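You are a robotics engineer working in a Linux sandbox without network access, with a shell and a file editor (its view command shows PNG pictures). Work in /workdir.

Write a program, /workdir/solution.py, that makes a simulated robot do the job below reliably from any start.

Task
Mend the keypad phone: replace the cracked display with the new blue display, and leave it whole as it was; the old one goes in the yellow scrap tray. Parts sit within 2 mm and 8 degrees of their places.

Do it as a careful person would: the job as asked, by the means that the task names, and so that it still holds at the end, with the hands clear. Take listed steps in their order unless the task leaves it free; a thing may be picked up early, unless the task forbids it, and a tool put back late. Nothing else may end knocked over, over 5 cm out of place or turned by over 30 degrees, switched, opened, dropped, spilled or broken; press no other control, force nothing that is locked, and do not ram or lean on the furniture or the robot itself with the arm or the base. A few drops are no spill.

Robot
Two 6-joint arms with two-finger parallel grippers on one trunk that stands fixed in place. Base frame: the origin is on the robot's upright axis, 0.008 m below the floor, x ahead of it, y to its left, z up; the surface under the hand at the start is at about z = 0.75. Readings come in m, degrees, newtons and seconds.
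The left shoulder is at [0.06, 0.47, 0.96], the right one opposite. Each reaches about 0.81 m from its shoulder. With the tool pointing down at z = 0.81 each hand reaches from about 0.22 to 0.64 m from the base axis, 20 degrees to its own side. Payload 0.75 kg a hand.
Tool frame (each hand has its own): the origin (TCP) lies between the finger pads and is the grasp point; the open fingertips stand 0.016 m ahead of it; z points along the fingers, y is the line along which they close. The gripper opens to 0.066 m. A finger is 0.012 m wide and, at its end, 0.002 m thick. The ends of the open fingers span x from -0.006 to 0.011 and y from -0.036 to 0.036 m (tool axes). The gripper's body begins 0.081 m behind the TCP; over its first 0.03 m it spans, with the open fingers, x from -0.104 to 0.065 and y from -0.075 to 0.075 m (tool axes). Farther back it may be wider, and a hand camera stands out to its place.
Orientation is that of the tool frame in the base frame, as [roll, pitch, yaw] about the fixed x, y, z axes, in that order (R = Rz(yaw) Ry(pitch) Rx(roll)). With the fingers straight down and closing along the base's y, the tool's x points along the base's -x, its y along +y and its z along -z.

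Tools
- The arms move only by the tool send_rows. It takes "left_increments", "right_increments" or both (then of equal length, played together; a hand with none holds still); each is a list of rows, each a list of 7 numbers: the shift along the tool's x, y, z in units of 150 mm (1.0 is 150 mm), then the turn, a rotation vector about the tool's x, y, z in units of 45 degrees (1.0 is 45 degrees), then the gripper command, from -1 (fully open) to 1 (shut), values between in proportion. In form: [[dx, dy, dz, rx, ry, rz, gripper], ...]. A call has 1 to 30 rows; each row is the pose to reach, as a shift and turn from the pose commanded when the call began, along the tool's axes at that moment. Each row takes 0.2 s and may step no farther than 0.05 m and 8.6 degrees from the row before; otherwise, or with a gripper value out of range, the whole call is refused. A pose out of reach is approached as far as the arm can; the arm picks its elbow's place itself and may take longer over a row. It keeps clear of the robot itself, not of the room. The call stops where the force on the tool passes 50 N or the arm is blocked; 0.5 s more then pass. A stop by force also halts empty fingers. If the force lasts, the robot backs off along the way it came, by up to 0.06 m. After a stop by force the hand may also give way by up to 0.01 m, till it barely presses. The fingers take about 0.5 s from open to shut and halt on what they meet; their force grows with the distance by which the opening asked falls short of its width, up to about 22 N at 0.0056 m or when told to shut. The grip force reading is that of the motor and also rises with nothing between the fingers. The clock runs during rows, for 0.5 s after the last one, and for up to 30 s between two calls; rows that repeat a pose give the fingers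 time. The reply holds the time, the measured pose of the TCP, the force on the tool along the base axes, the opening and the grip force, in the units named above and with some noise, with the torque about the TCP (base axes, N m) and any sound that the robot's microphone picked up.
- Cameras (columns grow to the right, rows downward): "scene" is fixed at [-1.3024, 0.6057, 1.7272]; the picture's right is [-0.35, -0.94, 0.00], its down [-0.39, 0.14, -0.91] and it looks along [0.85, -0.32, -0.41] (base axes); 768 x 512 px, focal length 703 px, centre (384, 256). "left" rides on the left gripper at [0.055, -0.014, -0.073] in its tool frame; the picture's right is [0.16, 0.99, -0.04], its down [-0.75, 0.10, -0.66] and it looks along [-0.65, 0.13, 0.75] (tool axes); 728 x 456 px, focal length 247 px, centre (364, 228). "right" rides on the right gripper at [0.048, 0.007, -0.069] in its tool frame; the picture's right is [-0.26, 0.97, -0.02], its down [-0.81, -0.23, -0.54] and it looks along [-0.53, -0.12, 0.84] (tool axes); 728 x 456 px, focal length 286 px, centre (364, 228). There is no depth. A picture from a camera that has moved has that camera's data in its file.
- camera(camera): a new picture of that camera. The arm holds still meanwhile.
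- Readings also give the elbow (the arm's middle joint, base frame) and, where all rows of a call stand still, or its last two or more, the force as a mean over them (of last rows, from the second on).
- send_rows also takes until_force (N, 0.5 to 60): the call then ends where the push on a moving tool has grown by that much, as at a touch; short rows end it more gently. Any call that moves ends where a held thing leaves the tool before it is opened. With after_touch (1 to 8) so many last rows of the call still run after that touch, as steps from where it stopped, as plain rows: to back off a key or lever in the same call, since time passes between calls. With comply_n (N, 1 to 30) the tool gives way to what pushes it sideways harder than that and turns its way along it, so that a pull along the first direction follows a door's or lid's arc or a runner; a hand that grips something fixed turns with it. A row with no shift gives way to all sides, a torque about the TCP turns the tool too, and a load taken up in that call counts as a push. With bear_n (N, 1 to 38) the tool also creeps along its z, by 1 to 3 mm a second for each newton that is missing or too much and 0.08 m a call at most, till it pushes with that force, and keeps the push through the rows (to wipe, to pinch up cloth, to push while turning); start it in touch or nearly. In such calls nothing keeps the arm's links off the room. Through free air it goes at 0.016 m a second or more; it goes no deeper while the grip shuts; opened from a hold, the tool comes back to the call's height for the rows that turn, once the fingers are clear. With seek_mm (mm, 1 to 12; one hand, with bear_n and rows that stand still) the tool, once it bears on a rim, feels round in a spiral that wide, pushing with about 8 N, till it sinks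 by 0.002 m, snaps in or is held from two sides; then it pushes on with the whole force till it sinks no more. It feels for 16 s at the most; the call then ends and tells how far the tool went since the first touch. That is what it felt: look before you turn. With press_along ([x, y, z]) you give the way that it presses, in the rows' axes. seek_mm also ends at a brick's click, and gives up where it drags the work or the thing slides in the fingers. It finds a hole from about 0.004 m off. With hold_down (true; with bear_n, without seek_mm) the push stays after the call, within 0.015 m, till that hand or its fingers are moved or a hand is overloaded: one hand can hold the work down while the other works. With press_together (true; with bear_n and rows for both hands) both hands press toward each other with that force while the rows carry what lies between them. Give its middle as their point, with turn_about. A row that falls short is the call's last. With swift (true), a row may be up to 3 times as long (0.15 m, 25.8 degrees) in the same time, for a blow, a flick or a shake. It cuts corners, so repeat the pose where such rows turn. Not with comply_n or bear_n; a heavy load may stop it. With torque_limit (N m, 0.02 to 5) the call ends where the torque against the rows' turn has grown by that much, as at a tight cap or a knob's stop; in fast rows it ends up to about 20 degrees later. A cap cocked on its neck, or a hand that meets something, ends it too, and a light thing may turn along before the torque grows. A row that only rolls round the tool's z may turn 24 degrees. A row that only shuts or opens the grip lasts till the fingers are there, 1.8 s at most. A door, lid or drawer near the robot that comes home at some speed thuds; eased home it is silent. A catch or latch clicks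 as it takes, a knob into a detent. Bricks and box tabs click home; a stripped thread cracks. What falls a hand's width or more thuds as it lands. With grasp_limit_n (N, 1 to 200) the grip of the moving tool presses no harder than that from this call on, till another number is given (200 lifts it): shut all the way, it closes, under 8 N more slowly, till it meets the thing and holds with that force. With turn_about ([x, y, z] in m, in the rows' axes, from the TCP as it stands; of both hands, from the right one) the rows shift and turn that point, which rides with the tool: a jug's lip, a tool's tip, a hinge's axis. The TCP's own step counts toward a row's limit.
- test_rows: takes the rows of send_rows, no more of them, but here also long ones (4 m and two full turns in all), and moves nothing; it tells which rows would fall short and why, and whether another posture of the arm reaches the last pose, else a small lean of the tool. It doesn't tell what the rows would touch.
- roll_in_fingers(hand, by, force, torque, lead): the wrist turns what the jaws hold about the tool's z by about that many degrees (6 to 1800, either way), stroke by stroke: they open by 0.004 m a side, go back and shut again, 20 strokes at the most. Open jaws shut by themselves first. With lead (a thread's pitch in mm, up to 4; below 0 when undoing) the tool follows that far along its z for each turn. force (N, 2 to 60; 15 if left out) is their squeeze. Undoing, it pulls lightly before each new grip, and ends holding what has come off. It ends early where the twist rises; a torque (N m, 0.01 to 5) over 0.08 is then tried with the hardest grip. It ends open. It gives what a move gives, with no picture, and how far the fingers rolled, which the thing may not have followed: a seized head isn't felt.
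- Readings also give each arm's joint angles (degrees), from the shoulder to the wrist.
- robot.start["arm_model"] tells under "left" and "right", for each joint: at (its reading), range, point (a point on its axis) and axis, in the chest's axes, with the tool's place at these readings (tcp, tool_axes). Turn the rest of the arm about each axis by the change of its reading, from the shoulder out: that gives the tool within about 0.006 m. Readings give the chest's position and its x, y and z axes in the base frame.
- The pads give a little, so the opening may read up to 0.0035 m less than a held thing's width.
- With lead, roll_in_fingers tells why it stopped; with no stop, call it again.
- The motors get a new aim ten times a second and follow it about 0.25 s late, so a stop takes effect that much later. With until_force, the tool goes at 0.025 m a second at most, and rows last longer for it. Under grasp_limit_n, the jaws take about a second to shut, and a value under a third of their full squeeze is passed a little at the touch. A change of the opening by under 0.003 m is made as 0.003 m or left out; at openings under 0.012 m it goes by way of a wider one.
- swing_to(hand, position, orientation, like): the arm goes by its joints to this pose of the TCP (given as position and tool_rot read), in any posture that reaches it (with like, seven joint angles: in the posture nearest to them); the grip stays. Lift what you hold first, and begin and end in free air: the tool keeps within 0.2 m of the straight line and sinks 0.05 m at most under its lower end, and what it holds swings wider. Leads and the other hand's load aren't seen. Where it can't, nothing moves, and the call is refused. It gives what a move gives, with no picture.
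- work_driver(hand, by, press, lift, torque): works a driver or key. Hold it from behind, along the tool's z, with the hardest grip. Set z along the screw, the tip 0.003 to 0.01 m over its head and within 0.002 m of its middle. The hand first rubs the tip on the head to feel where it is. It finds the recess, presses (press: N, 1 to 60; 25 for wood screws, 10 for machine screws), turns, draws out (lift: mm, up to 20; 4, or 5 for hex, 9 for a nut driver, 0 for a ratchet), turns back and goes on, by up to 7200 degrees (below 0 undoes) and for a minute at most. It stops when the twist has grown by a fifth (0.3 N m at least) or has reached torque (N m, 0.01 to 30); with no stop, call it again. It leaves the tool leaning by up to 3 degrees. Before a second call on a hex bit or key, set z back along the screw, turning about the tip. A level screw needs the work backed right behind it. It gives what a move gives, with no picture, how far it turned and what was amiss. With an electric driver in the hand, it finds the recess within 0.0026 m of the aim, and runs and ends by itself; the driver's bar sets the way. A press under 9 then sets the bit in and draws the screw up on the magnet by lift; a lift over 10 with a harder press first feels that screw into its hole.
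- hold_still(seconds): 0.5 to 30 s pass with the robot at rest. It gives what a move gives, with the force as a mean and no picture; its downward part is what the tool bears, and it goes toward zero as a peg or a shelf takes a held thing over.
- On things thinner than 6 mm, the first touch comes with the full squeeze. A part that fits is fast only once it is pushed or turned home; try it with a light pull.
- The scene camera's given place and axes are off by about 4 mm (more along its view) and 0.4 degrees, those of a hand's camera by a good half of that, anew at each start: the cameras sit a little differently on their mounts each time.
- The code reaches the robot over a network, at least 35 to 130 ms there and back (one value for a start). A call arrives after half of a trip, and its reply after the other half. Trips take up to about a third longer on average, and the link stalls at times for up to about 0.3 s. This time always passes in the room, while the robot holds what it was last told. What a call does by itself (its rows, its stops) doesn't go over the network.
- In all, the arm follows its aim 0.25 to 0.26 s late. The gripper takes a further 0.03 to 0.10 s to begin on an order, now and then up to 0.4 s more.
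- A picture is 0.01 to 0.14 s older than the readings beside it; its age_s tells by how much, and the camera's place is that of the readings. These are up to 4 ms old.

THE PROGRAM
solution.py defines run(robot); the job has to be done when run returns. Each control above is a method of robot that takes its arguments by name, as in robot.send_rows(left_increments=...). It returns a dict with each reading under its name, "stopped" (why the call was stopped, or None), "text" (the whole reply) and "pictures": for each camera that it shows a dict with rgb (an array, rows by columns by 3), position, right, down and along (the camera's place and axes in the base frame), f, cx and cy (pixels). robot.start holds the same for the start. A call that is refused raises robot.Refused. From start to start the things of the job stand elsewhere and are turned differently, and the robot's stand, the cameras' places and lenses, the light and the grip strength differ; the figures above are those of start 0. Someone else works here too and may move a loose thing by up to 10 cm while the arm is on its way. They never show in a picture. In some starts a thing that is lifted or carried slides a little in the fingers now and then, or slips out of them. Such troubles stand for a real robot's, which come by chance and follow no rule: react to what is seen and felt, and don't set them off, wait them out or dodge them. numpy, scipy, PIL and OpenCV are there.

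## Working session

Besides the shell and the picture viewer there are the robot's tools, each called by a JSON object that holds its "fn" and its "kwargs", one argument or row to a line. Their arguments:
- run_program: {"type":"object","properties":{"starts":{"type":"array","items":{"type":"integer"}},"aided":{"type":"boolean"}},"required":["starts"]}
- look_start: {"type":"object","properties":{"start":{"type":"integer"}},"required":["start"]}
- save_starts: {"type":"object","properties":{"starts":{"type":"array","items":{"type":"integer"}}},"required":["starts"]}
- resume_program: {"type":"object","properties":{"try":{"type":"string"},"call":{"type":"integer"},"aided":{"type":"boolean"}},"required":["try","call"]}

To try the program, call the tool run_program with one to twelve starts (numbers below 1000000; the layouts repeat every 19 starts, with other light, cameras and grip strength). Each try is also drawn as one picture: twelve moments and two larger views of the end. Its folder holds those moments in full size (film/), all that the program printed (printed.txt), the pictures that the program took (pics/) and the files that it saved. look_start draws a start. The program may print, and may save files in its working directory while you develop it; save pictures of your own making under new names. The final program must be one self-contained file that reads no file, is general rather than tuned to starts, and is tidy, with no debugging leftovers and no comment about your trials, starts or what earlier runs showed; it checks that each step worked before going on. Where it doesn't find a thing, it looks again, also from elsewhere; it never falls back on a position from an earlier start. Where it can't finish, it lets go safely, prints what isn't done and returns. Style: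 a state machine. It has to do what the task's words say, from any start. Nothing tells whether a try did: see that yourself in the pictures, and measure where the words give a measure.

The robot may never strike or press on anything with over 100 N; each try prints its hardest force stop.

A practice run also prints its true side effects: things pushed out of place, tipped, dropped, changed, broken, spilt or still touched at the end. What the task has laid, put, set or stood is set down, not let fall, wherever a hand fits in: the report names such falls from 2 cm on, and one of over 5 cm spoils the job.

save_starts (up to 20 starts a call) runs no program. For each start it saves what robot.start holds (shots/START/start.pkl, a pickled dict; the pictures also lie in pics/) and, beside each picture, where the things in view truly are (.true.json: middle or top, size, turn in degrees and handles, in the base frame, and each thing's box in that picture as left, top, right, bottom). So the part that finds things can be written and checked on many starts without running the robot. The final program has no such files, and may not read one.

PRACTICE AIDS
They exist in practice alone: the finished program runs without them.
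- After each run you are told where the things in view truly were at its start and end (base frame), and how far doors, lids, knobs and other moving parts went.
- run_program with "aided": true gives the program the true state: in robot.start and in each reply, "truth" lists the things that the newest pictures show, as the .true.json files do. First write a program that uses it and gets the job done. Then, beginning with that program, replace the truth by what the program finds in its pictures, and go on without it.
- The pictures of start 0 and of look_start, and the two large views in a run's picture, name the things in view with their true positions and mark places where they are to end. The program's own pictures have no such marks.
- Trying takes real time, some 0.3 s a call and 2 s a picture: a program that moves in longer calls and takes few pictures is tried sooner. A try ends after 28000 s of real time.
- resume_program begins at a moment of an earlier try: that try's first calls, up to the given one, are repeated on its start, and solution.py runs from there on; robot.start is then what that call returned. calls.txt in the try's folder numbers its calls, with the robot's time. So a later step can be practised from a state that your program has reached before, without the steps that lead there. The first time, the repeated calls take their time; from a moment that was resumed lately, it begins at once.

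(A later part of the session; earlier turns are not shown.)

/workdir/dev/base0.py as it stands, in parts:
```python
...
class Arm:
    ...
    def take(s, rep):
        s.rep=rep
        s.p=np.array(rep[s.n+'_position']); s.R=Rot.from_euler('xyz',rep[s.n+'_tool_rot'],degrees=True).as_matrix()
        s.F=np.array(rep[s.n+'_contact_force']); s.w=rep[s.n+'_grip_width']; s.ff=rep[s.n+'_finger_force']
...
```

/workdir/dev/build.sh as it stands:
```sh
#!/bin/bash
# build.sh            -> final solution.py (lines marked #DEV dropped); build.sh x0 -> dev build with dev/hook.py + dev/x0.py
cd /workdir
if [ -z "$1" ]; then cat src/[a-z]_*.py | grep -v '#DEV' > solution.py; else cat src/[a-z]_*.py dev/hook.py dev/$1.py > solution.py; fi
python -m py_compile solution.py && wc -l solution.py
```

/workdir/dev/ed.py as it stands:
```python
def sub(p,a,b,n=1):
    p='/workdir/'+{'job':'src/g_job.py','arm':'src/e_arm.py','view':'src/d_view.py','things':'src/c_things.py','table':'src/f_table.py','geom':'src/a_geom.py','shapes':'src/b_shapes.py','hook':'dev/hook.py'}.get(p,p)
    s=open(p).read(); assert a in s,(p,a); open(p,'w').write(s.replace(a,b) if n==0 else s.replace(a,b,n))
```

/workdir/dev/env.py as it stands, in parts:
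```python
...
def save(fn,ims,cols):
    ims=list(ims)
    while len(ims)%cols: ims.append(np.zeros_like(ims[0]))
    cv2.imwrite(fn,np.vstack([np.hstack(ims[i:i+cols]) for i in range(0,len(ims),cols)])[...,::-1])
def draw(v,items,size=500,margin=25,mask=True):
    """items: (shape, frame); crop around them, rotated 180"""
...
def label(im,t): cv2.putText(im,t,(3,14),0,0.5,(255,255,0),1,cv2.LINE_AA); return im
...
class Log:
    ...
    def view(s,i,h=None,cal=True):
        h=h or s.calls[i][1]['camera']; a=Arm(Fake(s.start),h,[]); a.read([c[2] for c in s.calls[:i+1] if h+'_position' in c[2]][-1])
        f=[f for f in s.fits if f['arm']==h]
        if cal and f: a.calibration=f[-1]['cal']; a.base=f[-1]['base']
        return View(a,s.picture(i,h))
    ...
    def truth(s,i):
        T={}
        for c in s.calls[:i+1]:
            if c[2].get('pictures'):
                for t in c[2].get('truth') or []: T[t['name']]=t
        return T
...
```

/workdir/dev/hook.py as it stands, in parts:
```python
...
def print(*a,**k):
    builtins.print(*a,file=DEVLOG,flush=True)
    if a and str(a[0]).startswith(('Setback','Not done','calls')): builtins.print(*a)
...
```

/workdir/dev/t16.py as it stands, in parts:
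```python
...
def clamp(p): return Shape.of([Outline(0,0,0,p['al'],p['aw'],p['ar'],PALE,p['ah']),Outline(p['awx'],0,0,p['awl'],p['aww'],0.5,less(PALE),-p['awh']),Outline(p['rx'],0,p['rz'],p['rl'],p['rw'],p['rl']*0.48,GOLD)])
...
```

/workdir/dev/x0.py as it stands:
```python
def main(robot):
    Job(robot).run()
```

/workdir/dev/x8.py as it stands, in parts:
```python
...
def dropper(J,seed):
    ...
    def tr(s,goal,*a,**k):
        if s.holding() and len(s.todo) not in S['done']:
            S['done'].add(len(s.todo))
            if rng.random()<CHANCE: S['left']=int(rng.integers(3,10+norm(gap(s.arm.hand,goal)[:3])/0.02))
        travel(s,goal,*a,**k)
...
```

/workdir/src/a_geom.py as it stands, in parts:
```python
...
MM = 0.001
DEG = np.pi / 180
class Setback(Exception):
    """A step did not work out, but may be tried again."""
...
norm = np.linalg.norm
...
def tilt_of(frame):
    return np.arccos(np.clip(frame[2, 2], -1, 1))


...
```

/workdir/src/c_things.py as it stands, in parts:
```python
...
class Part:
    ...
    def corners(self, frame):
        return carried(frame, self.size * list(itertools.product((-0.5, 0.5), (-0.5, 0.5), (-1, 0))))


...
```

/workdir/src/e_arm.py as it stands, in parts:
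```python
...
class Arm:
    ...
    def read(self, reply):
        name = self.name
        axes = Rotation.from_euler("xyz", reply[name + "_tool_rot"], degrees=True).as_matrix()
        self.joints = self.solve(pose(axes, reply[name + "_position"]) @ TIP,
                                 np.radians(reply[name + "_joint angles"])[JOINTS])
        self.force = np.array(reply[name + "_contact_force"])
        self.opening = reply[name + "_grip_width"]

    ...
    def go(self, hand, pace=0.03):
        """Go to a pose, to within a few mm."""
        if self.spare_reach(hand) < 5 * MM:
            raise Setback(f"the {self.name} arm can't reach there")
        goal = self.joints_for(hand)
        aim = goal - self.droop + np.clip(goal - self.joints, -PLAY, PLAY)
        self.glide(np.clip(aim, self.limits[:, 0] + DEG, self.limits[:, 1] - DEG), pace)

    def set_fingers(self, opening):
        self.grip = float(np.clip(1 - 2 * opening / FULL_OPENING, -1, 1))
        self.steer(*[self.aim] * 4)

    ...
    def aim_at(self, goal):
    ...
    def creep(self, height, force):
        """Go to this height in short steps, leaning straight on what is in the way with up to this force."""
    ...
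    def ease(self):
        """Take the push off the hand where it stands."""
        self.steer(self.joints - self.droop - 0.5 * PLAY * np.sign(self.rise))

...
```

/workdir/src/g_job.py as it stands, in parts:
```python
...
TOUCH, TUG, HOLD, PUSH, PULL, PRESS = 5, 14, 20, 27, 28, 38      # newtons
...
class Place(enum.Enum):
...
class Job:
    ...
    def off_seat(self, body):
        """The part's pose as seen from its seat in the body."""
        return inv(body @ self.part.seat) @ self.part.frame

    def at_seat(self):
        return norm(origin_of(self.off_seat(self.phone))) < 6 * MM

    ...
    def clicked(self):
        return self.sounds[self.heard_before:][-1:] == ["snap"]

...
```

```bash
cd /workdir && cat > dev/t45.py <<'E'
import re,glob,numpy as np
np.set_printoptions(precision=1,suppress=True,linewidth=200)
rows=[]
for f in sorted(glob.glob('runs/03[5-9]_*/dev.txt')):
    part=None; st=None; take={}; zoff=0; out={}; new='038' in f; bad=False; pocket=[]
    for l in open(f):
        m=re.match(r'#\d+ ([A-Z_]+) (.*)',l)
        if m:
            st,part=m[1],m[2].strip()
            first = st=='REACH' and part not in take
            continue
        m=re.match(r'\s+(?:#\d+ )?(take|body|peck|check) \[(\S+) (\S+) (\S+) ',l)
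        if not m: continue
        z=float(m[4])
        if m[1]=='take' and first: take[part]=take.get(part,0)+z
        if m[1]=='body' and st=='REACH' and part=='cracked display' and first: pocket.append(z)
        if m[1]=='body' and st in('INSERT','CHECK') and not new and float(l.split()[-1])>0.7 and float(l.split()[-3])>0.15: zoff+=z
        if m[1] in('peck','check') and ('check',part) not in out: out[m[1],part]=z+zoff
    try: r=[take[k] for k in('front cover','keypad','display clamp','cracked display')]+[pocket[0]]+[out.get((a,k),np.nan) for k in('new display','keypad') for a in('peck','check')]
    except (KeyError,IndexError): continue
    if np.isnan(r[5]): continue
    print(f[5:17],np.array(r)); rows.append(r)
R=np.array(rows); np.set_printoptions(precision=2)
for n,p in dict(none=0*R[:,0],old=R[:,3],pocket=R[:,4],mean3=R[:,1:4].mean(1),ema=R[:,:4]@[1/16,1/8,1/4,1/2],key=R[:,1]).items():
    d=R[:,5:]-p[:,None]; print(n,np.nanmedian(d,0),np.nanstd(d,0))
E
python dev/t45.py
```

```text
035_start102 [ 0.  -0.8  0.4  0.5  0.1  0.3 -0.3 -0.8 -0.4]
035_start104 [0.5 0.7 0.2 0.7 0.7 0.6 0.6 0.8 1. ]
035_start107 [0.4 1.4 0.3 0.3 0.5 0.8 0.8 3.1 2.1]
035_start108 [0.5 0.2 1.  1.  1.  0.3 0.4 0.6 0.3]
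035_start109 [ 0.8 -0.1  0.7  0.5  0.9  0.4  0.2  0.7  0.7]
035_start110 [ 0.2 -0.3  0.2  0.2 -0.2  0.6  0.4  1.   0.1]
037_start101 [ 0.6 -0.1  0.5  0.5  0.9  0.2 -0.1  0.2  0. ]
037_start106 [0.6 0.7 0.2 0.8 0.9 0.6 0.9 2.8 1.4]
037_start111 [0.3 0.2 0.3 0.5 0.4 0.1 0.7 0.1 0.7]
037_start112 [-0.7 -0.5 -0.8 -0.6 -0.8 -0.6 -0.3 -0.6  0.1]
037_start114 [0.8 0.6 0.6 1.  1.1 0.9 0.7 1.5 0.6]
037_start115 [0.4 0.6 0.2 0.5 0.5 0.4 0.7 0.5 1.3]
037_start117 [0.7 0.9 0.7 0.7 0.8 1.  1.4 2.1 1.2]
038_start119 [1.1 0.9 0.7 0.9 0.9 1.  1.4 nan nan]
none [0.5  0.65 0.7  0.7 ] [0.41 0.52 1.14 0.66]
old [-0.1   0.15  0.1   0.2 ] [0.31 0.44 1.06 0.7 ]
pocket [-0.1  0.1  0.1  0.3] [0.4  0.51 1.01 0.69]
mean3 [0.05 0.2  0.27 0.37] [0.23 0.33 0.93 0.54]
ema [0.04 0.29 0.24 0.33] [0.25 0.39 1.01 0.63]
key [0.1 0.2 0.4 0.4] [0.43 0.32 0.71 0.25]
```

```bash
cd /workdir && awk '/^#564 GRIP/,/^#7[0-9][0-9] /' runs/038_start116/dev.txt | cut -c1-150 | head -75; grep 'brace \[' runs/038_start116/dev.txt
```

```text
#564 GRIP display clamp
    width 39.3 for 39.7 [-0.4 -0.3 -0.1 | 0.1 0.1 -0.2]
#566 PULL display clamp
        . 568 creep 0.0 1.5 [-0.2 0.1 -0.1 | -0.1 -0.1 -0.0] [ 5.1  7.4 -4. ]
        . 570 creep 0.6 1.4 [-0.2 0.1 -0.1 | -0.1 -0.1 -0.0] [ 5.5  7.7 -5.3]
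        . 572 creep 1.5 1.4 [-0.2 0.1 -0.1 | -0.1 -0.1 -0.0] [ 2.   4.1 -5.6]
      #574 heard pop stopped None [[2.0, 4.1, -5.6]]
        . 574 creep 2.9 1.4 [0.1 0.1 2.6 | -0.3 -0.0 0.0] [ 1.5  3.  -2. ]
        . 578 creep 0.0 2.3 [1.2 0.9 2.3 | 0.2 -0.1 -0.1] [ 1.  -0.5 -3.4]
        . 580 creep 0.0 3.1 [1.0 1.2 2.0 | 0.3 -0.1 -0.2] [ 1.  -1.9 -2.8]
        . 582 creep 0.6 3.0 [1.0 1.2 2.0 | 0.3 -0.1 -0.2] [ 0.4 -1.1 -3.9]
        . 584 creep 1.5 3.0 [1.0 1.2 2.0 | 0.3 -0.1 -0.2] [ 0.  -1.5 -3.7]
        . 586 creep 2.9 3.0 [1.0 1.2 2.0 | 0.3 -0.1 -0.2] [ 0.7 -0.8 -3.2]
      test left hand would fall short: row 1 (row 1: the arm would meet the other arm; short by 0.004 m and 0.0 degrees; no clear posture reaches the 
Setback: the left arm can't reach there
#587 RECOVER display clamp
        . 591 creep 0.0 1.8 [0.6 2.1 -1.4 | 0.8 0.0 -0.1] [ 1.6 -2.  -3.6]
        . 593 creep 0.6 0.6 [0.6 2.1 -1.4 | 0.8 0.0 -0.2] [ 1.5 -0.6 -3.8]
        . 595 creep 1.5 0.6 [1.0 2.1 -1.1 | 0.7 0.1 0.1] [ 1.7 -1.9 -2.6]
        . 597 creep 1.2 0.9 [1.1 1.9 -0.8 | 0.7 0.1 0.1] [ 1.5 -1.3 -3.3]
        . 599 creep 1.0 1.2 [1.1 1.9 -0.8 | 0.7 0.1 0.1] [ 1.6 -2.5 -3.5]
        . 601 creep 2.0 1.2 [0.8 2.0 -0.9 | 0.8 0.1 0.1] [ 1.  -1.  -3.9]
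        . 603 creep 3.7 1.1 [0.6 1.1 0.1 | 0.5 0.0 -0.2] [ 1.1 -1.8 -3.2]
        . 605 creep 2.9 2.0 [0.6 1.1 0.1 | 0.5 0.0 -0.2] [ 1.9 -1.9 -3.4]
      test left hand would fall short: row 1 (row 1: the arm would meet the other arm; short by 0.003 m and 0.0 degrees; no clear posture reaches the 
Setback: the left arm can't reach there
#606 RECOVER display clamp
        . 610 creep 0.0 0.9 [-0.1 2.4 -1.6 | 0.6 0.2 -0.2] [ 1.4 -2.4 -2.2]
        . 612 creep 0.6 0.4 [-0.1 2.4 -1.4 | 0.6 0.2 -0.3] [ 0.8 -1.9 -2.8]
        . 614 creep 1.5 0.6 [1.1 2.8 -1.3 | 0.5 0.2 0.1] [ 2.2 -2.1 -3.4]
        . 616 creep 2.9 0.7 [1.2 3.0 -1.1 | 0.7 0.3 0.3] [ 0.8 -0.8 -2.8]
      test left hand would fall short: row 1 (row 1: the arm would meet the other arm; short by 0.004 m and 0.0 degrees; no clear posture reaches the 
Setback: the left arm can't reach there
#617 RECOVER display clamp
        . 621 creep 0.0 1.9 [-0.9 1.5 0.5 | 0.7 -0.0 -0.5] [ 2.2 -3.7 -0.8]
        . 623 creep 0.0 2.3 [-0.6 1.7 0.7 | 0.6 0.0 -0.2] [ 1.4 -2.6 -1.9]
        . 625 creep 0.6 2.3 [-0.4 1.7 0.7 | 0.6 0.0 -0.1] [ 1.4 -1.6 -2.1]
        . 627 creep 1.5 2.3 [-0.5 1.7 0.9 | 0.7 0.1 -0.2] [ 1.6 -1.5 -3.1]
        . 629 creep 1.2 2.5 [0.5 1.8 1.2 | 0.6 -0.1 0.1] [ 1.8 -2.1 -3.4]
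        . 631 creep 2.4 2.6 [0.4 1.9 1.1 | 0.6 0.0 0.2] [ 0.7 -2.  -2.6]
        . 633 creep 4.2 2.5 [-0.1 1.8 0.9 | 0.7 -0.0 -0.2] [ 0.5 -0.9 -3.1]
      test left hand would fall short: row 1 (row 1: the arm would meet the other arm; short by 0.005 m and 1.0 degrees; no clear posture reaches the 
Setback: the left arm can't reach there
#634 RECOVER display clamp
        . 638 creep 0.0 1.8 [0.2 1.1 0.0 | 0.4 -0.0 0.0] [ 1.3 -1.5 -1.3]
        . 640 creep 0.6 2.0 [0.4 1.2 0.1 | 0.5 0.0 0.0] [ 1.2 -1.4 -0.9]
        . 642 creep 1.5 2.0 [0.4 1.4 0.2 | 0.6 0.2 0.1] [ 0.4 -0.7 -2.2]
        . 644 creep 2.9 2.1 [0.5 1.4 0.2 | 0.7 0.1 0.1] [ 0.9 -2.1 -3.1]
        . 646 creep 4.9 2.1 [0.5 1.4 0.7 | 0.7 0.1 -0.0] [ 1.8 -2.8 -4.6]
        . 648 creep 3.9 2.4 [0.5 1.4 0.7 | 0.7 0.1 -0.0] [ 0.3 -1.2 -2.1]
        . 650 creep 6.5 2.4 [0.5 1.4 0.7 | 0.7 0.1 -0.0] [ 0.9 -1.  -3.5]
      test left hand would fall short: row 1 (row 1: the arm would meet the other arm; short by 0.005 m and 1.0 degrees; no clear posture reaches the 
Setback: the left arm can't reach there
#651 RECOVER display clamp
        . 655 creep 0.0 1.2 [-0.8 1.6 -1.0 | 0.4 0.1 -0.3] [ 1.5 -1.9  0.7]
        . 657 creep 0.6 1.0 [-0.2 2.3 -1.0 | 0.5 -0.0 -0.2] [ 1.1 -2.   0.2]
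        . 659 creep 1.5 1.0 [-0.2 2.3 -0.9 | 0.7 0.1 -0.0] [ 0.6 -1.8 -0.3]
        . 661 creep 2.9 1.1 [-0.2 2.7 -0.9 | 0.9 0.2 0.0] [ 0.7 -2.1 -1.2]
        . 663 creep 4.9 1.1 [-0.2 2.7 -0.9 | 1.0 -0.1 -0.3] [-0.1  0.  -2.2]
      test left hand would fall short: row 1 (row 1: the arm would meet the other arm; short by 0.003 m and 0.0 degrees; no clear posture reaches the 
Setback: the left arm can't reach there
#664 RECOVER display clamp
        . 668 creep 0.0 1.7 [-1.2 3.1 -2.0 | 0.8 0.2 -0.1] [ 1.2 -1.5 -0.1]
        . 670 creep 0.6 0.0 [-1.3 3.3 -2.1 | 0.9 0.1 -0.2] [-0.5 -0.4  2.2]
        . 672 creep 1.5 -0.1 [0.3 2.9 -1.7 | 0.8 -0.1 0.1] [ 1.2  0.  -1. ]
        . 674 creep 1.2 0.3 [0.4 2.8 -1.6 | 0.7 -0.1 0.1] [ 0.9 -2.  -1.4]
        . 676 creep 2.4 0.4 [0.2 2.9 -1.7 | 0.8 -0.0 0.1] [ 1.  -1.1 -2. ]
        . 678 creep 4.2 0.3 [-0.6 3.3 -2.3 | 0.8 0.2 -0.0] [ 0.2 -0.7 -1.6]
        . 680 creep 6.9 -0.3 [-0.5 2.8 -2.1 | 0.9 0.1 -0.2] [ 0.2 -0.7 -2.6]
        . 698 creep 0.0 -2.0 [-0.2 0.0 -1.4 | 0.2 -0.1 0.1] [-1.3 -1.7  4.2]
        . 700 creep 0.0 -3.4 [-0.1 -0.1 -1.5 | 0.2 -0.1 0.1] [-3.2 -3.9  6. ]
#708 SEARCH display clamp
    brace [-80. -60.  30.] cost 0.87 rank 1 [  49.   53.  103.  136.   40. -128.]
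    brace [-80. -55.  15.] cost 0.53 rank 5 [  50.   53.  102.  133.   34. -139.]
    brace [  0. -35.  30.] cost 0.47 rank 3 [ 71.  56.  76. -47.  45. 137.]
```

```bash
cd /workdir/dev && python - <<'E'
from ed import sub
sub('geom','import copy\n','import contextlib\nimport copy\n')
sub('geom','''may be tried again."""

''','''may be tried again."""


class NoWay(Setback):
    """A move was left out, since the arm can't make it."""

''')
sub('arm','''raise Setback(f"the {self.name} arm can't reach there")''','''raise NoWay(f"the {self.name} arm can't reach there")''',0)
sub('job','''            helper.aim_at(helper.hand)
            helper.ease()
            helper.creep(4 * MM, TOUCH)
        while self.way_back:
            helper.go(self.way_back.pop(), pace=0.01)
''','''            with contextlib.suppress(NoWay):
                helper.aim_at(helper.hand)
                helper.ease()
                helper.creep(4 * MM, TOUCH)
        while self.way_back:
            with contextlib.suppress(NoWay):
                helper.go(self.way_back.pop(), pace=0.01)
''')
sub('job','''        arm.set_fingers(self.width + 6 * MM)
''','''        if self.at_seat() and self.place is not Place.PHONE and not self.setbacks:
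            part.seat[2, 3] += self.off_seat(self.phone)[2, 3]
            self.new.seat = self.old.seat
        arm.set_fingers(self.width + 6 * MM)
''')
sub('job','''        off = part.corners(self.off_seat(self.phone)) - part.corners(np.eye(4))
        print('    off %.1f %.1f' % (norm(off.mean(0)[:2]) / MM, off[:, 2].max() / MM))  #DEV
        askew = norm(off.mean(0)[:2]) > 1.7 * MM or off[:, 2].max() > (3.2 if part.clicks else 1.3) * MM
        if askew and not self.clicked():
''','''        off = self.off_seat(self.phone)
        slack = 2.2 if part.clicks else 1 + self.setbacks / 6
        askew = norm(off[:2, 3]) > 1.7 * MM or off[2, 3] > 1.2 * MM * slack or tilt_of(off) > 1.4 * DEG * slack
        if askew and not self.clicked():
''')
sub('job',"(2 if part.clicks else 0.6)","(2 if part.clicks else 0.6 + attempt / 15)")
E
cd ..; for s in 120 121 123; do grep -A45 'DROP.*clamp' runs/038_start$s/dev.txt | grep -v '^        \.\|cost\|PLAN\|tray' | head -22; done
```

```text
  DROP #584 display clamp at [-112.82  -66.95    8.14]
      truth steel display clamp [0.252, 0.023, 0.663] -73.0 0 [0.661, 0.666]
Setback: dropped
#588 RECOVER display clamp
#590 SEARCH display clamp
#620 REACH display clamp
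    #625 take [2.5 2.8 9.7 | -0.6 -0.9 0.6] view 1.00 match 0.42
Setback: the display clamp is not where it was
#625 RECOVER display clamp
#627 SEARCH display clamp
#655 REACH display clamp
    #660 take [4.1 -0.3 8.7 | 2.1 -23.0 -1.1] view 1.00 match 0.42
Setback: the display clamp is not where it was
#660 RECOVER display clamp
#662 REACH display clamp
    #667 take [3.5 -0.3 8.5 | 2.6 -22.6 -1.6] view 1.00 match 0.40
Setback: the display clamp is not where it was
#667 RECOVER display clamp
#669 SEARCH display clamp
#697 REACH display clamp
    #702 take [-2.5 3.3 5.2 | -7.9 -4.3 -0.5] view 1.00 match 0.41
Setback: the display clamp is not where it was
  DROP #498 display clamp at [-115.57   -4.03   27.59]
      truth steel display clamp [0.385, -0.087, 0.71] -98.0 16 [0.699, 0.72]
Setback: dropped
#502 RECOVER display clamp
#504 SEARCH display clamp
#534 REACH display clamp
    #539 take [-2.6 5.4 -13.5 | 6.8 42.0 -10.7] view 1.00 match 0.19
Setback: the display clamp is not where it was
#539 RECOVER display clamp
#541 SEARCH display clamp
#569 REACH display clamp
    #574 take [-7.3 -0.4 5.4 | 6.4 10.0 1.1] view 1.00 match 0.30
Setback: the display clamp is not where it was
#574 RECOVER display clamp
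#576 REACH display clamp
    #581 take [-7.0 -0.7 5.4 | 5.4 10.7 -0.5] view 1.00 match 0.24
Setback: the display clamp is not where it was
#581 RECOVER display clamp
#583 SEARCH display clamp
#611 REACH display clamp
    #616 take [-11.4 32.6 -24.0 | -5.0 -5.1 177.3] view 0.94 match 0.47
Setback: the display clamp is not where it was
  DROP #660 display clamp at [-96.31  94.45  18.77]
      truth steel display clamp [0.324, 0.122, 0.706] -89.0 0 [0.703, 0.708]
Setback: dropped
#664 RECOVER display clamp
#666 SEARCH display clamp
#688 REACH display clamp
    #693 take [6.2 1.6 -18.0 | -0.1 -0.2 -0.1] view 1.00 match 0.45
Setback: the display clamp is not where it was
#693 RECOVER display clamp
#695 SEARCH display clamp
#723 REACH display clamp
    #728 take [10.1 -20.0 -20.4 | 2.3 -4.2 -179.3] view 1.00 match 0.56
#728 REACH display clamp
    #733 take [-1.7 2.7 -1.6 | 1.8 2.0 0.1] view 1.00 match 0.56
    #742 take [4.6 0.3 -4.3 | -3.7 3.7 -179.9] view 1.00 match 0.60
#742 REACH display clamp
    #749 take [-0.7 0.4 3.6 | -1.6 -3.7 -0.0] view 1.00 match 0.59
    #758 take [3.7 0.4 -3.2 | -2.8 -0.8 -179.9] view 1.00 match 0.57
#758 REACH display clamp
    #765 take [3.7 0.1 3.0 | 4.6 -2.6 179.8] view 1.00 match 0.59
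#765 REACH display clamp
    #770 take [-0.5 -0.7 0.2 | -1.7 -3.4 -0.0] view 1.00 match 0.60
```

```bash
cd /workdir && python - <<'E'
exec(open('dev/env.py').read())
ims=[]
for r,cs in (('038_start120',(584,625)),('038_start121',(498,539)),('038_start123',(660,693))):
    L=Log(r)
    for c in cs:
        v=L.view(c); im=draw(v,[],520,margin=0,mask=False); ims.append(label(im,f'{r} {c}'))
        print(r,c,[(t['centre'],t['yaw'],t['tilt'],t.get('size')) for n,t in L.truth(c).items() if 'receiver' in n])
save('tmp/m0.png',ims[0::2]+ims[1::2],3)
E
```

```text
038_start120 584 [([0.307, 0.009, 0.663], -133.0, 180, [0.014, 0.006, 0.005])]
038_start120 625 [([0.307, 0.009, 0.663], -133.0, 180, [0.014, 0.006, 0.005])]
038_start121 498 [([0.459, -0.084, 0.718], 102.0, 90, [0.014, 0.006, 0.005])]
038_start121 539 [([0.459, -0.084, 0.718], 102.0, 90, [0.014, 0.006, 0.005])]
038_start123 660 [([0.361, 0.102, 0.706], -127.0, 90, [0.015, 0.006, 0.005])]
038_start123 693 [([0.361, 0.102, 0.706], -127.0, 90, [0.015, 0.006, 0.005])]
```

View /workdir/tmp/m0.png

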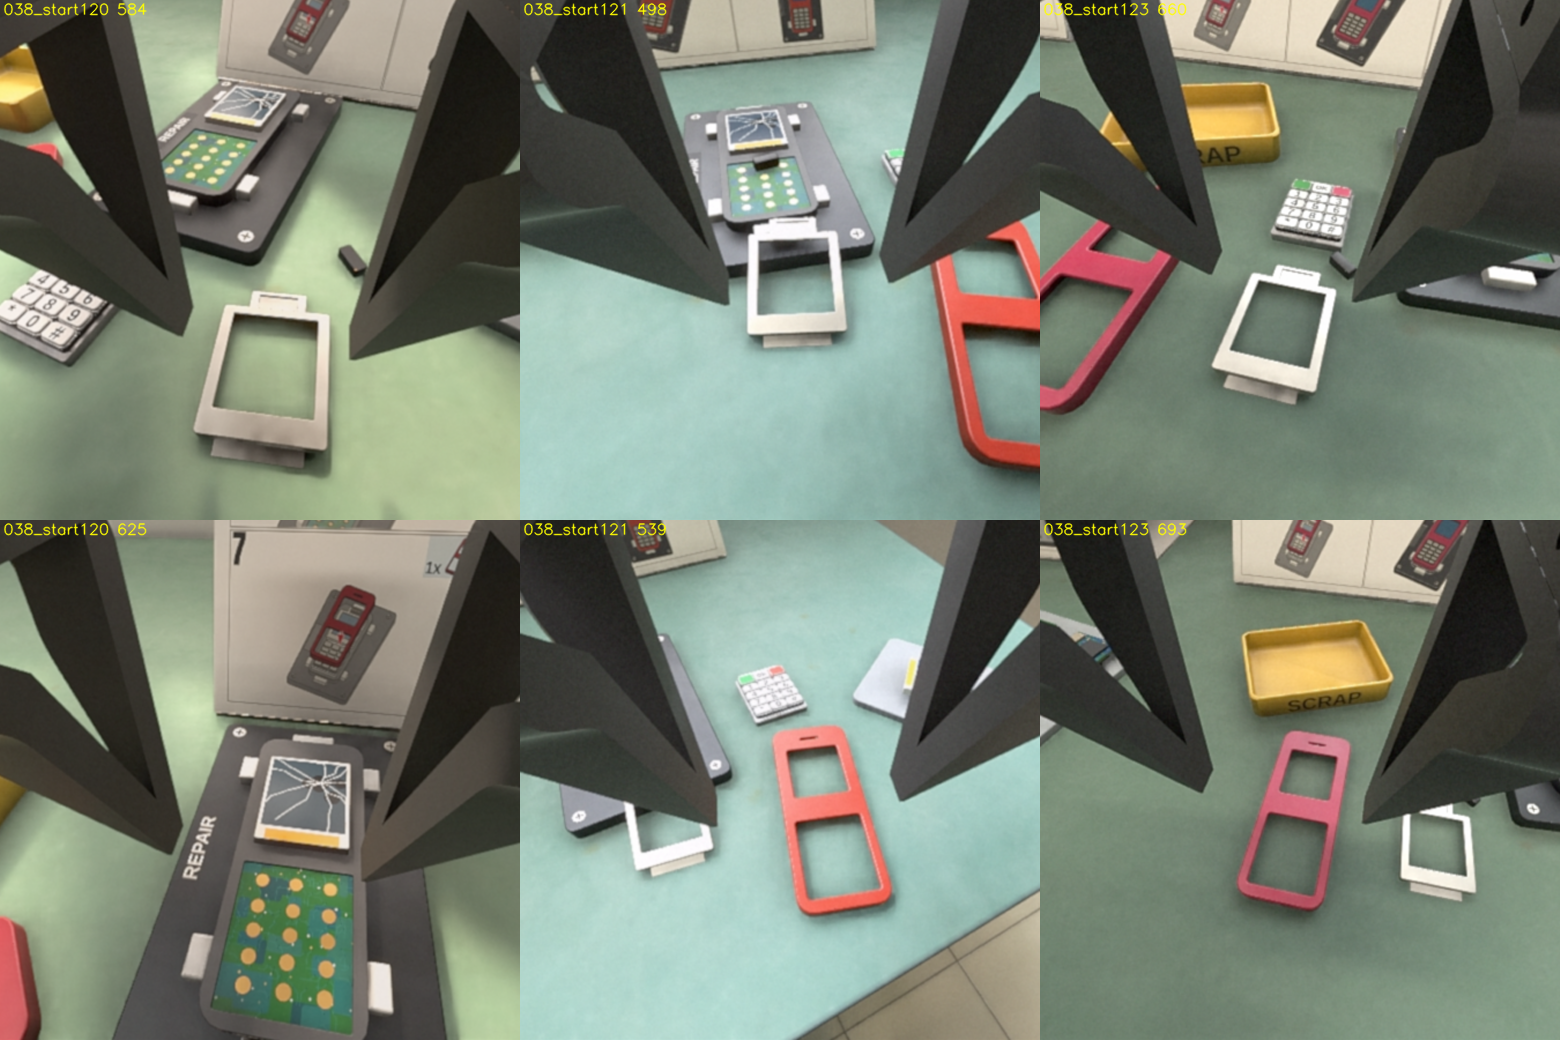

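```bash
cd /workdir
sed -i 's/if rng.random()<CHANCE:/if rng.random()<CHANCE and s.part is not s.clamp:/' dev/x8.py && dev/build.sh x8
```

```text
1532 solution.py
```

{"fn": "run_program", "kwargs": {
  "starts": [113,116,118,119,120,121,122,123],
  "aided": true
}}

```text
start 113: the program ran to its end; ended at 994 s after 1410 calls; force stops 0; side effects: none; picture: runs/039_start113/film.png
truly, at the start (base frame, m): new blue display middle [0.379, -0.256, 0.756], turned 103.0 degrees; white keypad middle [0.36, -0.094, 0.764], turned -96.0 degrees; keypad phone body middle [0.391, -0.098, 0.756], turned -96.0 degrees; steel display clamp middle [0.416, -0.1, 0.763], turned -96.0 degrees; red front cover middle [0.391, -0.098, 0.765], turned -96.0 degrees; cracked display middle [0.414, -0.1, 0.762], turned -96.0 degrees; scrap top [0.436, 0.096, 0.745], turned -100.0 degrees; yellow scrap tray middle [0.436, 0.096, 0.752], turned -100.0 degrees; spare part board middle [0.376, -0.256, 0.746], turned -103.0 degrees; brass thumb nut middle [0.344, 0.331, 0.755], turned -89.0 degrees; leaflet middle [0.668, -0.09, 0.882], turned -88.0 degrees; yellow screen adapter middle [0.428, 0.333, 0.757], turned -89.0 degrees; blue processor board middle [0.517, 0.335, 0.757], turned -89.0 degrees; fixture parts board middle [0.428, 0.369, 0.747], turned -89.0 degrees; brass thumb nut middle [0.343, 0.402, 0.755], turned -89.0 degrees; red power adapter middle [0.427, 0.404, 0.757], turned -89.0 degrees
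truly, at the end (base frame, m): new blue display middle [0.414, -0.1, 0.762], turned -96.0 degrees; white keypad middle [0.36, -0.094, 0.764], turned -96.0 degrees; keypad phone body middle [0.391, -0.098, 0.756], turned -96.0 degrees; steel display clamp middle [0.416, -0.1, 0.763], turned -96.0 degrees; red front cover middle [0.391, -0.098, 0.765], turned -96.0 degrees; cracked display middle [0.436, 0.093, 0.747], turned -98.0 degrees; scrap top [0.436, 0.096, 0.745], turned -100.0 degrees; brass thumb nut middle [0.344, 0.331, 0.755], turned -89.0 degrees; brass thumb nut middle [0.343, 0.402, 0.755], turned -89.0 degrees; yellow screen adapter middle [0.428, 0.333, 0.757], turned -89.0 degrees; red power adapter middle [0.427, 0.404, 0.757], turned -89.0 degrees; fixture parts board middle [0.428, 0.369, 0.747], turned -89.0 degrees; spare part board middle [0.376, -0.256, 0.746], turned -103.0 degrees; blue processor board middle [0.517, 0.335, 0.757], turned -89.0 degrees; green radio board middle [0.515, 0.406, 0.757], turned -89.0 degrees; board test fixture middle [0.451, 0.561, 0.766], turned -99.0 degrees
Setback: dropped
Setback: dropped
Setback: dropped
Setback: dropped
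Setback: dropped
calls 1411 pictures 101 real s 751

start 116: the program ran to its end; ended at 1392 s after 1904 calls; force stops 0; side effects: none; picture: runs/039_start116/film.png
truly, at the start (base frame, m): new blue display middle [0.382, -0.184, 0.69], turned 92.0 degrees; white keypad middle [0.357, -0.025, 0.697], turned -97.0 degrees; keypad phone body middle [0.385, -0.028, 0.689], turned -97.0 degrees; steel display clamp middle [0.409, -0.031, 0.696], turned -97.0 degrees; red front cover middle [0.385, -0.028, 0.698], turned -97.0 degrees; cracked display middle [0.406, -0.031, 0.695], turned -97.0 degrees; scrap top [0.423, 0.126, 0.679], turned -87.0 degrees; spare part board middle [0.386, -0.181, 0.681], turned -92.0 degrees; yellow scrap tray middle [0.423, 0.126, 0.686], turned -87.0 degrees; yellow screen adapter middle [0.413, 0.35, 0.691], turned -108.0 degrees; blue processor board middle [0.492, 0.325, 0.689], turned -108.0 degrees; leaflet middle [0.632, -0.02, 0.795], turned -102.0 degrees; brass thumb nut middle [0.338, 0.374, 0.689], turned -108.0 degrees; fixture parts board middle [0.423, 0.382, 0.681], turned -108.0 degrees; red power adapter middle [0.433, 0.412, 0.691], turned -108.0 degrees; green radio board middle [0.511, 0.387, 0.689], turned -108.0 degrees
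truly, at the end (base frame, m): new blue display middle [0.393, -0.128, 0.678], turned -93.0 degrees; white keypad middle [0.358, -0.024, 0.697], turned -97.0 degrees; keypad phone body middle [0.385, -0.028, 0.689], turned -97.0 degrees; steel display clamp middle [0.409, -0.031, 0.696], turned -96.0 degrees; red front cover middle [0.385, -0.028, 0.697], turned -97.0 degrees; cracked display middle [0.426, 0.125, 0.681], turned -84.0 degrees; scrap top [0.423, 0.126, 0.679], turned -87.0 degrees; brass thumb nut middle [0.338, 0.374, 0.689], turned -108.0 degrees; yellow screen adapter middle [0.413, 0.35, 0.691], turned -108.0 degrees; brass thumb nut middle [0.358, 0.436, 0.689], turned -108.0 degrees; red power adapter middle [0.433, 0.412, 0.691], turned -108.0 degrees; fixture parts board middle [0.423, 0.382, 0.681], turned -108.0 degrees; blue processor board middle [0.492, 0.325, 0.689], turned -108.0 degrees; green radio board middle [0.511, 0.387, 0.689], turned -108.0 degrees; spare part board middle [0.386, -0.181, 0.681], turned -92.0 degrees; board test fixture middle [0.457, 0.537, 0.7], turned -95.0 degrees
Setback: dropped
Setback: dropped
Setback: the left arm was stopped: stopped in row 8 (left hand): the held thing left the tool; the commanded pose is now the measured one
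Setback: dropped
Setback: the display clamp sits askew
calls 1905 pictures 105 real s 1094

start 118: the program ran to its end; ended at 948 s after 1223 calls; force stops 0; side effects: none; picture: runs/039_start118/film.png
truly, at the start (base frame, m): new blue display middle [0.508, 0.267, 0.766], turned -78.0 degrees; white keypad middle [0.441, 0.093, 0.773], turned -87.0 degrees; keypad phone body middle [0.471, 0.094, 0.765], turned -87.0 degrees; steel display clamp middle [0.495, 0.095, 0.773], turned -87.0 degrees; red front cover middle [0.471, 0.094, 0.774], turned -87.0 degrees; cracked display middle [0.493, 0.095, 0.771], turned -87.0 degrees; scrap top [0.439, -0.102, 0.755], turned -63.0 degrees; yellow scrap tray middle [0.439, -0.102, 0.762], turned -63.0 degrees; spare part board middle [0.51, 0.268, 0.757], turned -60.0 degrees; brass thumb nut middle [0.374, 0.477, 0.766], turned -88.0 degrees
truly, at the end (base frame, m): new blue display middle [0.492, 0.095, 0.771], turned -87.0 degrees; white keypad middle [0.441, 0.092, 0.773], turned -87.0 degrees; keypad phone body middle [0.471, 0.094, 0.765], turned -87.0 degrees; steel display clamp middle [0.495, 0.095, 0.773], turned -87.0 degrees; red front cover middle [0.471, 0.094, 0.774], turned -87.0 degrees; cracked display middle [0.44, -0.101, 0.757], turned -62.0 degrees; scrap top [0.439, -0.102, 0.755], turned -63.0 degrees; yellow screen adapter middle [0.454, 0.479, 0.768], turned -88.0 degrees; spare part board middle [0.51, 0.268, 0.757], turned -60.0 degrees; fixture parts board middle [0.453, 0.516, 0.757], turned -88.0 degrees; blue processor board middle [0.538, 0.482, 0.766], turned -88.0 degrees; yellow scrap tray middle [0.439, -0.102, 0.762], turned -63.0 degrees
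Setback: dropped
Setback: dropped
calls 1224 pictures 73 real s 683

start 119: the program ran to its end; ended at 806 s after 1241 calls; force stops 0; side effects: none; picture: runs/039_start119/film.png
truly, at the start (base frame, m): new blue display middle [0.442, -0.316, 0.77], turned -106.0 degrees; white keypad middle [0.388, -0.109, 0.779], turned -92.0 degrees; keypad phone body middle [0.419, -0.109, 0.771], turned -92.0 degrees; steel display clamp middle [0.444, -0.11, 0.778], turned -92.0 degrees; red front cover middle [0.419, -0.109, 0.78], turned -92.0 degrees; cracked display middle [0.441, -0.11, 0.777], turned -92.0 degrees; scrap top [0.473, 0.061, 0.758], turned -75.0 degrees; yellow scrap tray middle [0.473, 0.061, 0.766], turned -75.0 degrees; spare part board middle [0.447, -0.315, 0.761], turned -111.0 degrees; brass thumb nut middle [0.364, 0.277, 0.769], turned -89.0 degrees; yellow screen adapter middle [0.442, 0.279, 0.772], turned -89.0 degrees; leaflet middle [0.643, -0.206, 0.899], turned -91.0 degrees; blue processor board middle [0.524, 0.28, 0.769], turned -89.0 degrees; fixture parts board middle [0.441, 0.32, 0.761], turned -89.0 degrees; brass thumb nut middle [0.362, 0.357, 0.769], turned -89.0 degrees; red power adapter middle [0.441, 0.358, 0.772], turned -89.0 degrees
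truly, at the end (base frame, m): new blue display middle [0.442, -0.11, 0.777], turned -92.0 degrees; white keypad middle [0.388, -0.108, 0.779], turned -92.0 degrees; keypad phone body middle [0.419, -0.109, 0.771], turned -92.0 degrees; steel display clamp middle [0.444, -0.11, 0.778], turned -92.0 degrees; red front cover middle [0.419, -0.109, 0.78], turned -92.0 degrees; cracked display middle [0.472, 0.061, 0.761], turned -90.0 degrees; scrap top [0.473, 0.061, 0.758], turned -75.0 degrees; brass thumb nut middle [0.362, 0.357, 0.769], turned -89.0 degrees; brass thumb nut middle [0.364, 0.277, 0.769], turned -89.0 degrees; red power adapter middle [0.441, 0.358, 0.772], turned -89.0 degrees; yellow screen adapter middle [0.442, 0.279, 0.772], turned -89.0 degrees; fixture parts board middle [0.441, 0.32, 0.761], turned -89.0 degrees; spare part board middle [0.447, -0.315, 0.761], turned -111.0 degrees; board test fixture middle [0.444, 0.502, 0.782], turned -93.0 degrees; green radio board middle [0.523, 0.36, 0.769], turned -89.0 degrees; blue processor board middle [0.524, 0.28, 0.769], turned -89.0 degrees
Setback: dropped
Setback: dropped
calls 1242 pictures 75 real s 580

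start 120: the program ran to its end; ended at 1104 s after 1604 calls; force stops 0; side effects: none; picture: runs/039_start120/film.png
truly, at the start (base frame, m): new blue display middle [0.333, -0.042, 0.676], turned -117.0 degrees; white keypad middle [0.335, 0.093, 0.682], turned -88.0 degrees; keypad phone body middle [0.362, 0.094, 0.674], turned -88.0 degrees; red front cover middle [0.362, 0.094, 0.683], turned -88.0 degrees; cracked display middle [0.383, 0.095, 0.68], turned -88.0 degrees; spare part board middle [0.339, -0.043, 0.667], turned -102.0 degrees; leaflet middle [0.544, -0.026, 0.786], turned -88.0 degrees; yellow scrap tray middle [0.366, 0.276, 0.672], turned -85.0 degrees; blue processor board middle [0.385, 0.481, 0.675], turned -88.0 degrees; green radio board middle [0.383, 0.552, 0.675], turned -88.0 degrees; fixture parts board middle [0.312, 0.515, 0.667], turned -88.0 degrees; red power adapter middle [0.311, 0.55, 0.676], turned -88.0 degrees; board test fixture middle [0.334, 0.686, 0.685], turned -68.0 degrees; leaflet middle [0.585, 0.718, 0.786], turned -88.0 degrees
truly, at the end (base frame, m): new blue display middle [0.383, 0.095, 0.68], turned -88.0 degrees; white keypad middle [0.335, 0.093, 0.682], turned -88.0 degrees; keypad phone body middle [0.362, 0.094, 0.674], turned -88.0 degrees; steel display clamp middle [0.385, 0.095, 0.681], turned -87.0 degrees; red front cover middle [0.362, 0.094, 0.683], turned -88.0 degrees; cracked display middle [0.365, 0.276, 0.667], turned -80.0 degrees; scrap top [0.367, 0.275, 0.665], turned -85.0 degrees; yellow scrap tray middle [0.367, 0.275, 0.672], turned -85.0 degrees; blue processor board middle [0.385, 0.481, 0.675], turned -88.0 degrees; fixture parts board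 middle [0.312, 0.515, 0.667], turned -88.0 degrees; red power adapter middle [0.311, 0.55, 0.676], turned -88.0 degrees; green radio board middle [0.383, 0.552, 0.675], turned -88.0 degrees; spare part board middle [0.339, -0.043, 0.667], turned -102.0 degrees; board test fixture middle [0.334, 0.686, 0.685], turned -68.0 degrees; leaflet middle [0.555, -0.023, 0.786], turned -91.0 degrees
Setback: dropped
Setback: the display clamp doesn't click home
Setback: dropped
Setback: dropped
calls 1605 pictures 88 real s 825

start 121: the program ran to its end; ended at 963 s after 1154 calls; force stops 0; side effects: none; picture: runs/039_start121/film.png
truly, at the start (base frame, m): new blue display middle [0.404, -0.278, 0.714], turned 137.0 degrees; white keypad middle [0.444, -0.082, 0.72], turned -89.0 degrees; keypad phone body middle [0.472, -0.082, 0.713], turned -89.0 degrees; steel display clamp middle [0.495, -0.081, 0.719], turned -89.0 degrees; red front cover middle [0.472, -0.082, 0.72], turned -89.0 degrees; cracked display middle [0.492, -0.081, 0.718], turned -89.0 degrees; scrap top [0.488, 0.056, 0.703], turned -100.0 degrees; spare part board middle [0.408, -0.282, 0.705], turned -55.0 degrees; brass thumb nut middle [0.387, 0.255, 0.714], turned -88.0 degrees; yellow scrap tray middle [0.488, 0.056, 0.71], turned -100.0 degrees; yellow screen adapter middle [0.461, 0.257, 0.715], turned -88.0 degrees; brass thumb nut middle [0.384, 0.332, 0.714], turned -88.0 degrees; fixture parts board middle [0.46, 0.296, 0.706], turned -88.0 degrees; blue processor board middle [0.539, 0.259, 0.714], turned -88.0 degrees; red power adapter middle [0.459, 0.334, 0.715], turned -88.0 degrees; green radio board middle [0.536, 0.336, 0.714], turned -88.0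 degrees
truly, at the end (base frame, m): new blue display middle [0.493, -0.081, 0.718], turned -89.0 degrees; white keypad middle [0.445, -0.084, 0.72], turned -88.0 degrees; keypad phone body middle [0.472, -0.082, 0.713], turned -89.0 degrees; steel display clamp middle [0.495, -0.081, 0.719], turned -89.0 degrees; red front cover middle [0.357, -0.167, 0.703], turned -106.0 degrees; cracked display middle [0.489, 0.054, 0.706], turned -117.0 degrees; scrap top [0.488, 0.056, 0.703], turned -100.0 degrees; brass thumb nut middle [0.384, 0.332, 0.714], turned -88.0 degrees; brass thumb nut middle [0.387, 0.255, 0.714], turned -88.0 degrees; red power adapter middle [0.459, 0.334, 0.715], turned -88.0 degrees; spare part board middle [0.408, -0.282, 0.705], turned -55.0 degrees; yellow screen adapter middle [0.461, 0.257, 0.715], turned -88.0 degrees; fixture parts board middle [0.46, 0.296, 0.706], turned -88.0 degrees; board test fixture middle [0.478, 0.485, 0.724], turned -98.0 degrees; green radio board middle [0.536, 0.336, 0.714], turned -88.0 degrees; blue processor board middle [0.539, 0.259, 0.714], turned -88.0 degrees
Setback: dropped
Setback: dropped
Setback: the keypad is not where it was
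Setback: the keypad is not to be seen
Setback: the keypad is not where it was
Setback: the keypad is not to be seen
Setback: the keypad is not where it was
Setback: the keypad is not where it was
Setback: the keypad is not where it was
Setback: the keypad is not to be seen
Not done: keypad in the phone; front cover in the phone
calls 1155 pictures 94 real s 682

start 122: the program ran to its end; ended at 1026 s after 1540 calls; force stops 0; side effects: none; picture: runs/039_start122/film.png
truly, at the start (base frame, m): new blue display middle [0.455, -0.248, 0.731], turned 53.0 degrees; white keypad middle [0.379, -0.068, 0.74], turned -93.0 degrees; keypad phone body middle [0.41, -0.069, 0.732], turned -93.0 degrees; steel display clamp middle [0.435, -0.071, 0.74], turned -93.0 degrees; red front cover middle [0.41, -0.069, 0.741], turned -93.0 degrees; cracked display middle [0.432, -0.071, 0.738], turned -93.0 degrees; scrap top [0.436, 0.105, 0.72], turned -108.0 degrees; yellow scrap tray middle [0.436, 0.105, 0.727], turned -108.0 degrees; spare part board middle [0.457, -0.246, 0.722], turned -132.0 degrees; brass thumb nut middle [0.347, 0.355, 0.731], turned -72.0 degrees; yellow screen adapter middle [0.419, 0.379, 0.733], turned -72.0 degrees; blue processor board middle [0.496, 0.404, 0.732], turned -72.0 degrees; fixture parts board middle [0.407, 0.416, 0.722], turned -72.0 degrees; brass thumb nut middle [0.323, 0.427, 0.731], turned -72.0 degrees; leaflet middle [0.735, -0.018, 0.863], turned -94.0 degrees; red power adapter middle [0.396, 0.451, 0.733], turned -72.0 degrees
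truly, at the end (base frame, m): new blue display middle [0.432, -0.071, 0.738], turned -93.0 degrees; white keypad middle [0.379, -0.068, 0.74], turned -93.0 degrees; keypad phone body middle [0.41, -0.069, 0.732], turned -93.0 degrees; steel display clamp middle [0.435, -0.071, 0.74], turned -93.0 degrees; red front cover middle [0.41, -0.069, 0.741], turned -93.0 degrees; cracked display middle [0.436, 0.107, 0.723], turned -108.0 degrees; scrap top [0.436, 0.105, 0.72], turned -108.0 degrees; brass thumb nut middle [0.347, 0.355, 0.731], turned -72.0 degrees; brass thumb nut middle [0.323, 0.427, 0.731], turned -72.0 degrees; yellow screen adapter middle [0.419, 0.379, 0.733], turned -72.0 degrees; red power adapter middle [0.396, 0.451, 0.733], turned -72.0 degrees; fixture parts board middle [0.407, 0.416, 0.722], turned -72.0 degrees; blue processor board middle [0.496, 0.404, 0.732], turned -72.0 degrees; green radio board middle [0.472, 0.477, 0.732], turned -72.0 degrees; spare part board middle [0.457, -0.246, 0.722], turned -132.0 degrees; yellow scrap tray middle [0.436, 0.105, 0.727], turned -108.0 degrees
Setback: dropped
Setback: dropped
Setback: dropped
Setback: dropped
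calls 1541 pictures 96 real s 783

start 123: the program ran to its end; ended at 1021 s after 1435 calls; force stops 0; side effects: none; picture: runs/039_start123/film.png
truly, at the start (base frame, m): new blue display middle [0.415, -0.138, 0.719], turned 141.0 degrees; white keypad middle [0.399, 0.03, 0.725], turned -86.0 degrees; keypad phone body middle [0.427, 0.032, 0.717], turned -86.0 degrees; steel display clamp middle [0.45, 0.034, 0.724], turned -86.0 degrees; red front cover middle [0.427, 0.032, 0.726], turned -86.0 degrees; cracked display middle [0.448, 0.034, 0.723], turned -86.0 degrees; scrap top [0.456, 0.226, 0.707], turned -66.0 degrees; yellow scrap tray middle [0.456, 0.226, 0.714], turned -66.0 degrees; blue processor board middle [0.427, 0.417, 0.718], turned -101.0 degrees; yellow screen adapter middle [0.349, 0.433, 0.72], turned -101.0 degrees; spare part board middle [0.415, -0.141, 0.71], turned -43.0 degrees; brass thumb nut middle [0.275, 0.448, 0.718], turned -101.0 degrees; fixture parts board middle [0.356, 0.469, 0.71], turned -101.0 degrees; green radio board middle [0.441, 0.487, 0.718], turned -101.0 degrees; red power adapter middle [0.363, 0.503, 0.72], turned -101.0 degrees; leaflet middle [0.683, 0.138, 0.832], turned -88.0 degrees
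truly, at the end (base frame, m): new blue display middle [0.448, 0.034, 0.723], turned -86.0 degrees; white keypad middle [0.399, 0.03, 0.725], turned -86.0 degrees; keypad phone body middle [0.427, 0.032, 0.717], turned -86.0 degrees; steel display clamp middle [0.45, 0.034, 0.724], turned -86.0 degrees; red front cover middle [0.427, 0.032, 0.726], turned -86.0 degrees; cracked display middle [0.457, 0.226, 0.71], turned -66.0 degrees; scrap top [0.456, 0.226, 0.707], turned -66.0 degrees; yellow screen adapter middle [0.349, 0.433, 0.72], turned -101.0 degrees; blue processor board middle [0.427, 0.417, 0.718], turned -101.0 degrees; fixture parts board middle [0.356, 0.469, 0.71], turned -101.0 degrees; red power adapter middle [0.363, 0.503, 0.72], turned -101.0 degrees; brass thumb nut middle [0.289, 0.517, 0.718], turned -101.0 degrees; green radio board middle [0.441, 0.487, 0.718], turned -101.0 degrees; yellow scrap tray middle [0.456, 0.226, 0.714], turned -66.0 degrees; spare part board middle [0.415, -0.141, 0.71], turned -43.0 degrees; board test fixture middle [0.39, 0.655, 0.73], turned -73.0 degrees
Setback: dropped
Setback: dropped
Setback: dropped
calls 1436 pictures 90 real s 759
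```

```bash
cd /workdir && grep -v '^        \.\|NEXT\|glass\|PLAN\|room' runs/039_start116/dev.txt | cut -c1-130 | awk '/REACH new/{p=1} /REACH display clamp/{if(p)exit} p' | head -90; echo; grep -A30 'DROP.*keypad' runs/039_start121/dev.txt | grep -v '^        \.\|cost\|PLAN\|tray' | tail -24
```

```text
#867 REACH new display
    #874 take [-0.1 0.8 4.1 | -0.3 0.4 -0.2] view 1.00 match 1.00
    #885 take [-0.0 -0.1 0.4 | -0.0 0.4 0.1] view 1.00 match 1.00
#897 GRIP new display
    width 33.5 for 34.3 [0.2 -0.2 -0.3 | 0.1 0.0 -0.2]
#899 LIFT new display
#921 INSERT new display
  DROP #925 new display at [  16.75 -108.03   30.22]
      truth new blue display [0.388, -0.144, 0.684] 46.0 14 [0.675, 0.693]
Setback: dropped
#929 RECOVER new display
#931 SEARCH new display
    tray [413.5  141.   680.94] -84
    right cost 2.8 yaw 0 lean 4 State.INSERT
#961 REACH new display
    #966 take [-1.0 -0.9 0.5 | 10.2 9.8 0.0] view 1.00 match 1.00
    right cost 2.9 yaw 0 lean 4 State.INSERT
#966 REACH new display
    #971 take [0.3 0.2 0.5 | 0.1 -0.0 0.1] view 1.00 match 1.00
    #978 take [-0.1 0.0 -0.2 | 0.1 -0.1 0.0] view 1.00 match 1.00
#988 GRIP new display
    width 33.5 for 34.3 [-1.0 -0.6 0.1 | -0.3 0.1 0.2]
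#990 LIFT new display
#1004 INSERT new display
    #1013 held [-0.3 1.1 0.1 | 0.5 -0.1 0.1] view 0.85 match 0.98
    #1013 body [1.0 -0.0 0.8 | 0.4 -0.1 0.0] view 0.78 match 0.98
    peck [0.3 0.2 0.3 | 0.2 0.2 -0.0] [-2.3 -2.3  5.6] []
#1035 CHECK new display
    #1038 body [0.0 0.1 0.9 | 0.4 -0.5 0.1] view 0.76 match 0.99
    #1038 check [-0.0 0.4 0.1 | 0.3 -0.0 -0.0] view 1.00 match 1.00
      truth new blue display [0.407, -0.03, 0.695] -97.0 0 [0.692, 0.697]
      truth keypad phone body [0.385, -0.028, 0.689] -97.0 0 [0.685, 0.693]
    right cost 1.1 yaw 0 lean 4 State.INSERT

  DROP #951 keypad at [-27.09  -0.66  30.77]
      truth white keypad [0.445, -0.084, 0.72] -88.0 2 [0.715, 0.725]
      truth keypad phone body [0.472, -0.082, 0.713] -89.0 0 [0.708, 0.717]
Setback: dropped
#955 RECOVER keypad
#957 SEARCH keypad
#987 REACH keypad
    #994 take [0.5 -5.8 -5.0 | -1.7 24.5 -2.4] view 1.00 match 0.33
Setback: the keypad is not where it was
#994 RECOVER keypad
#996 SEARCH keypad
Setback: the keypad is not to be seen
#1022 RECOVER keypad
#1028 REACH keypad
    #1035 take [-2.5 -3.8 5.9 | -0.2 7.7 0.3] view 1.00 match 0.30
Setback: the keypad is not where it was
#1035 RECOVER keypad
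#1037 SEARCH keypad
Setback: the keypad is not to be seen
#1063 RECOVER keypad
#1069 REACH keypad
    #1076 take [-0.2 -4.7 0.1 | 1.2 5.9 2.5] view 1.00 match 0.28
```

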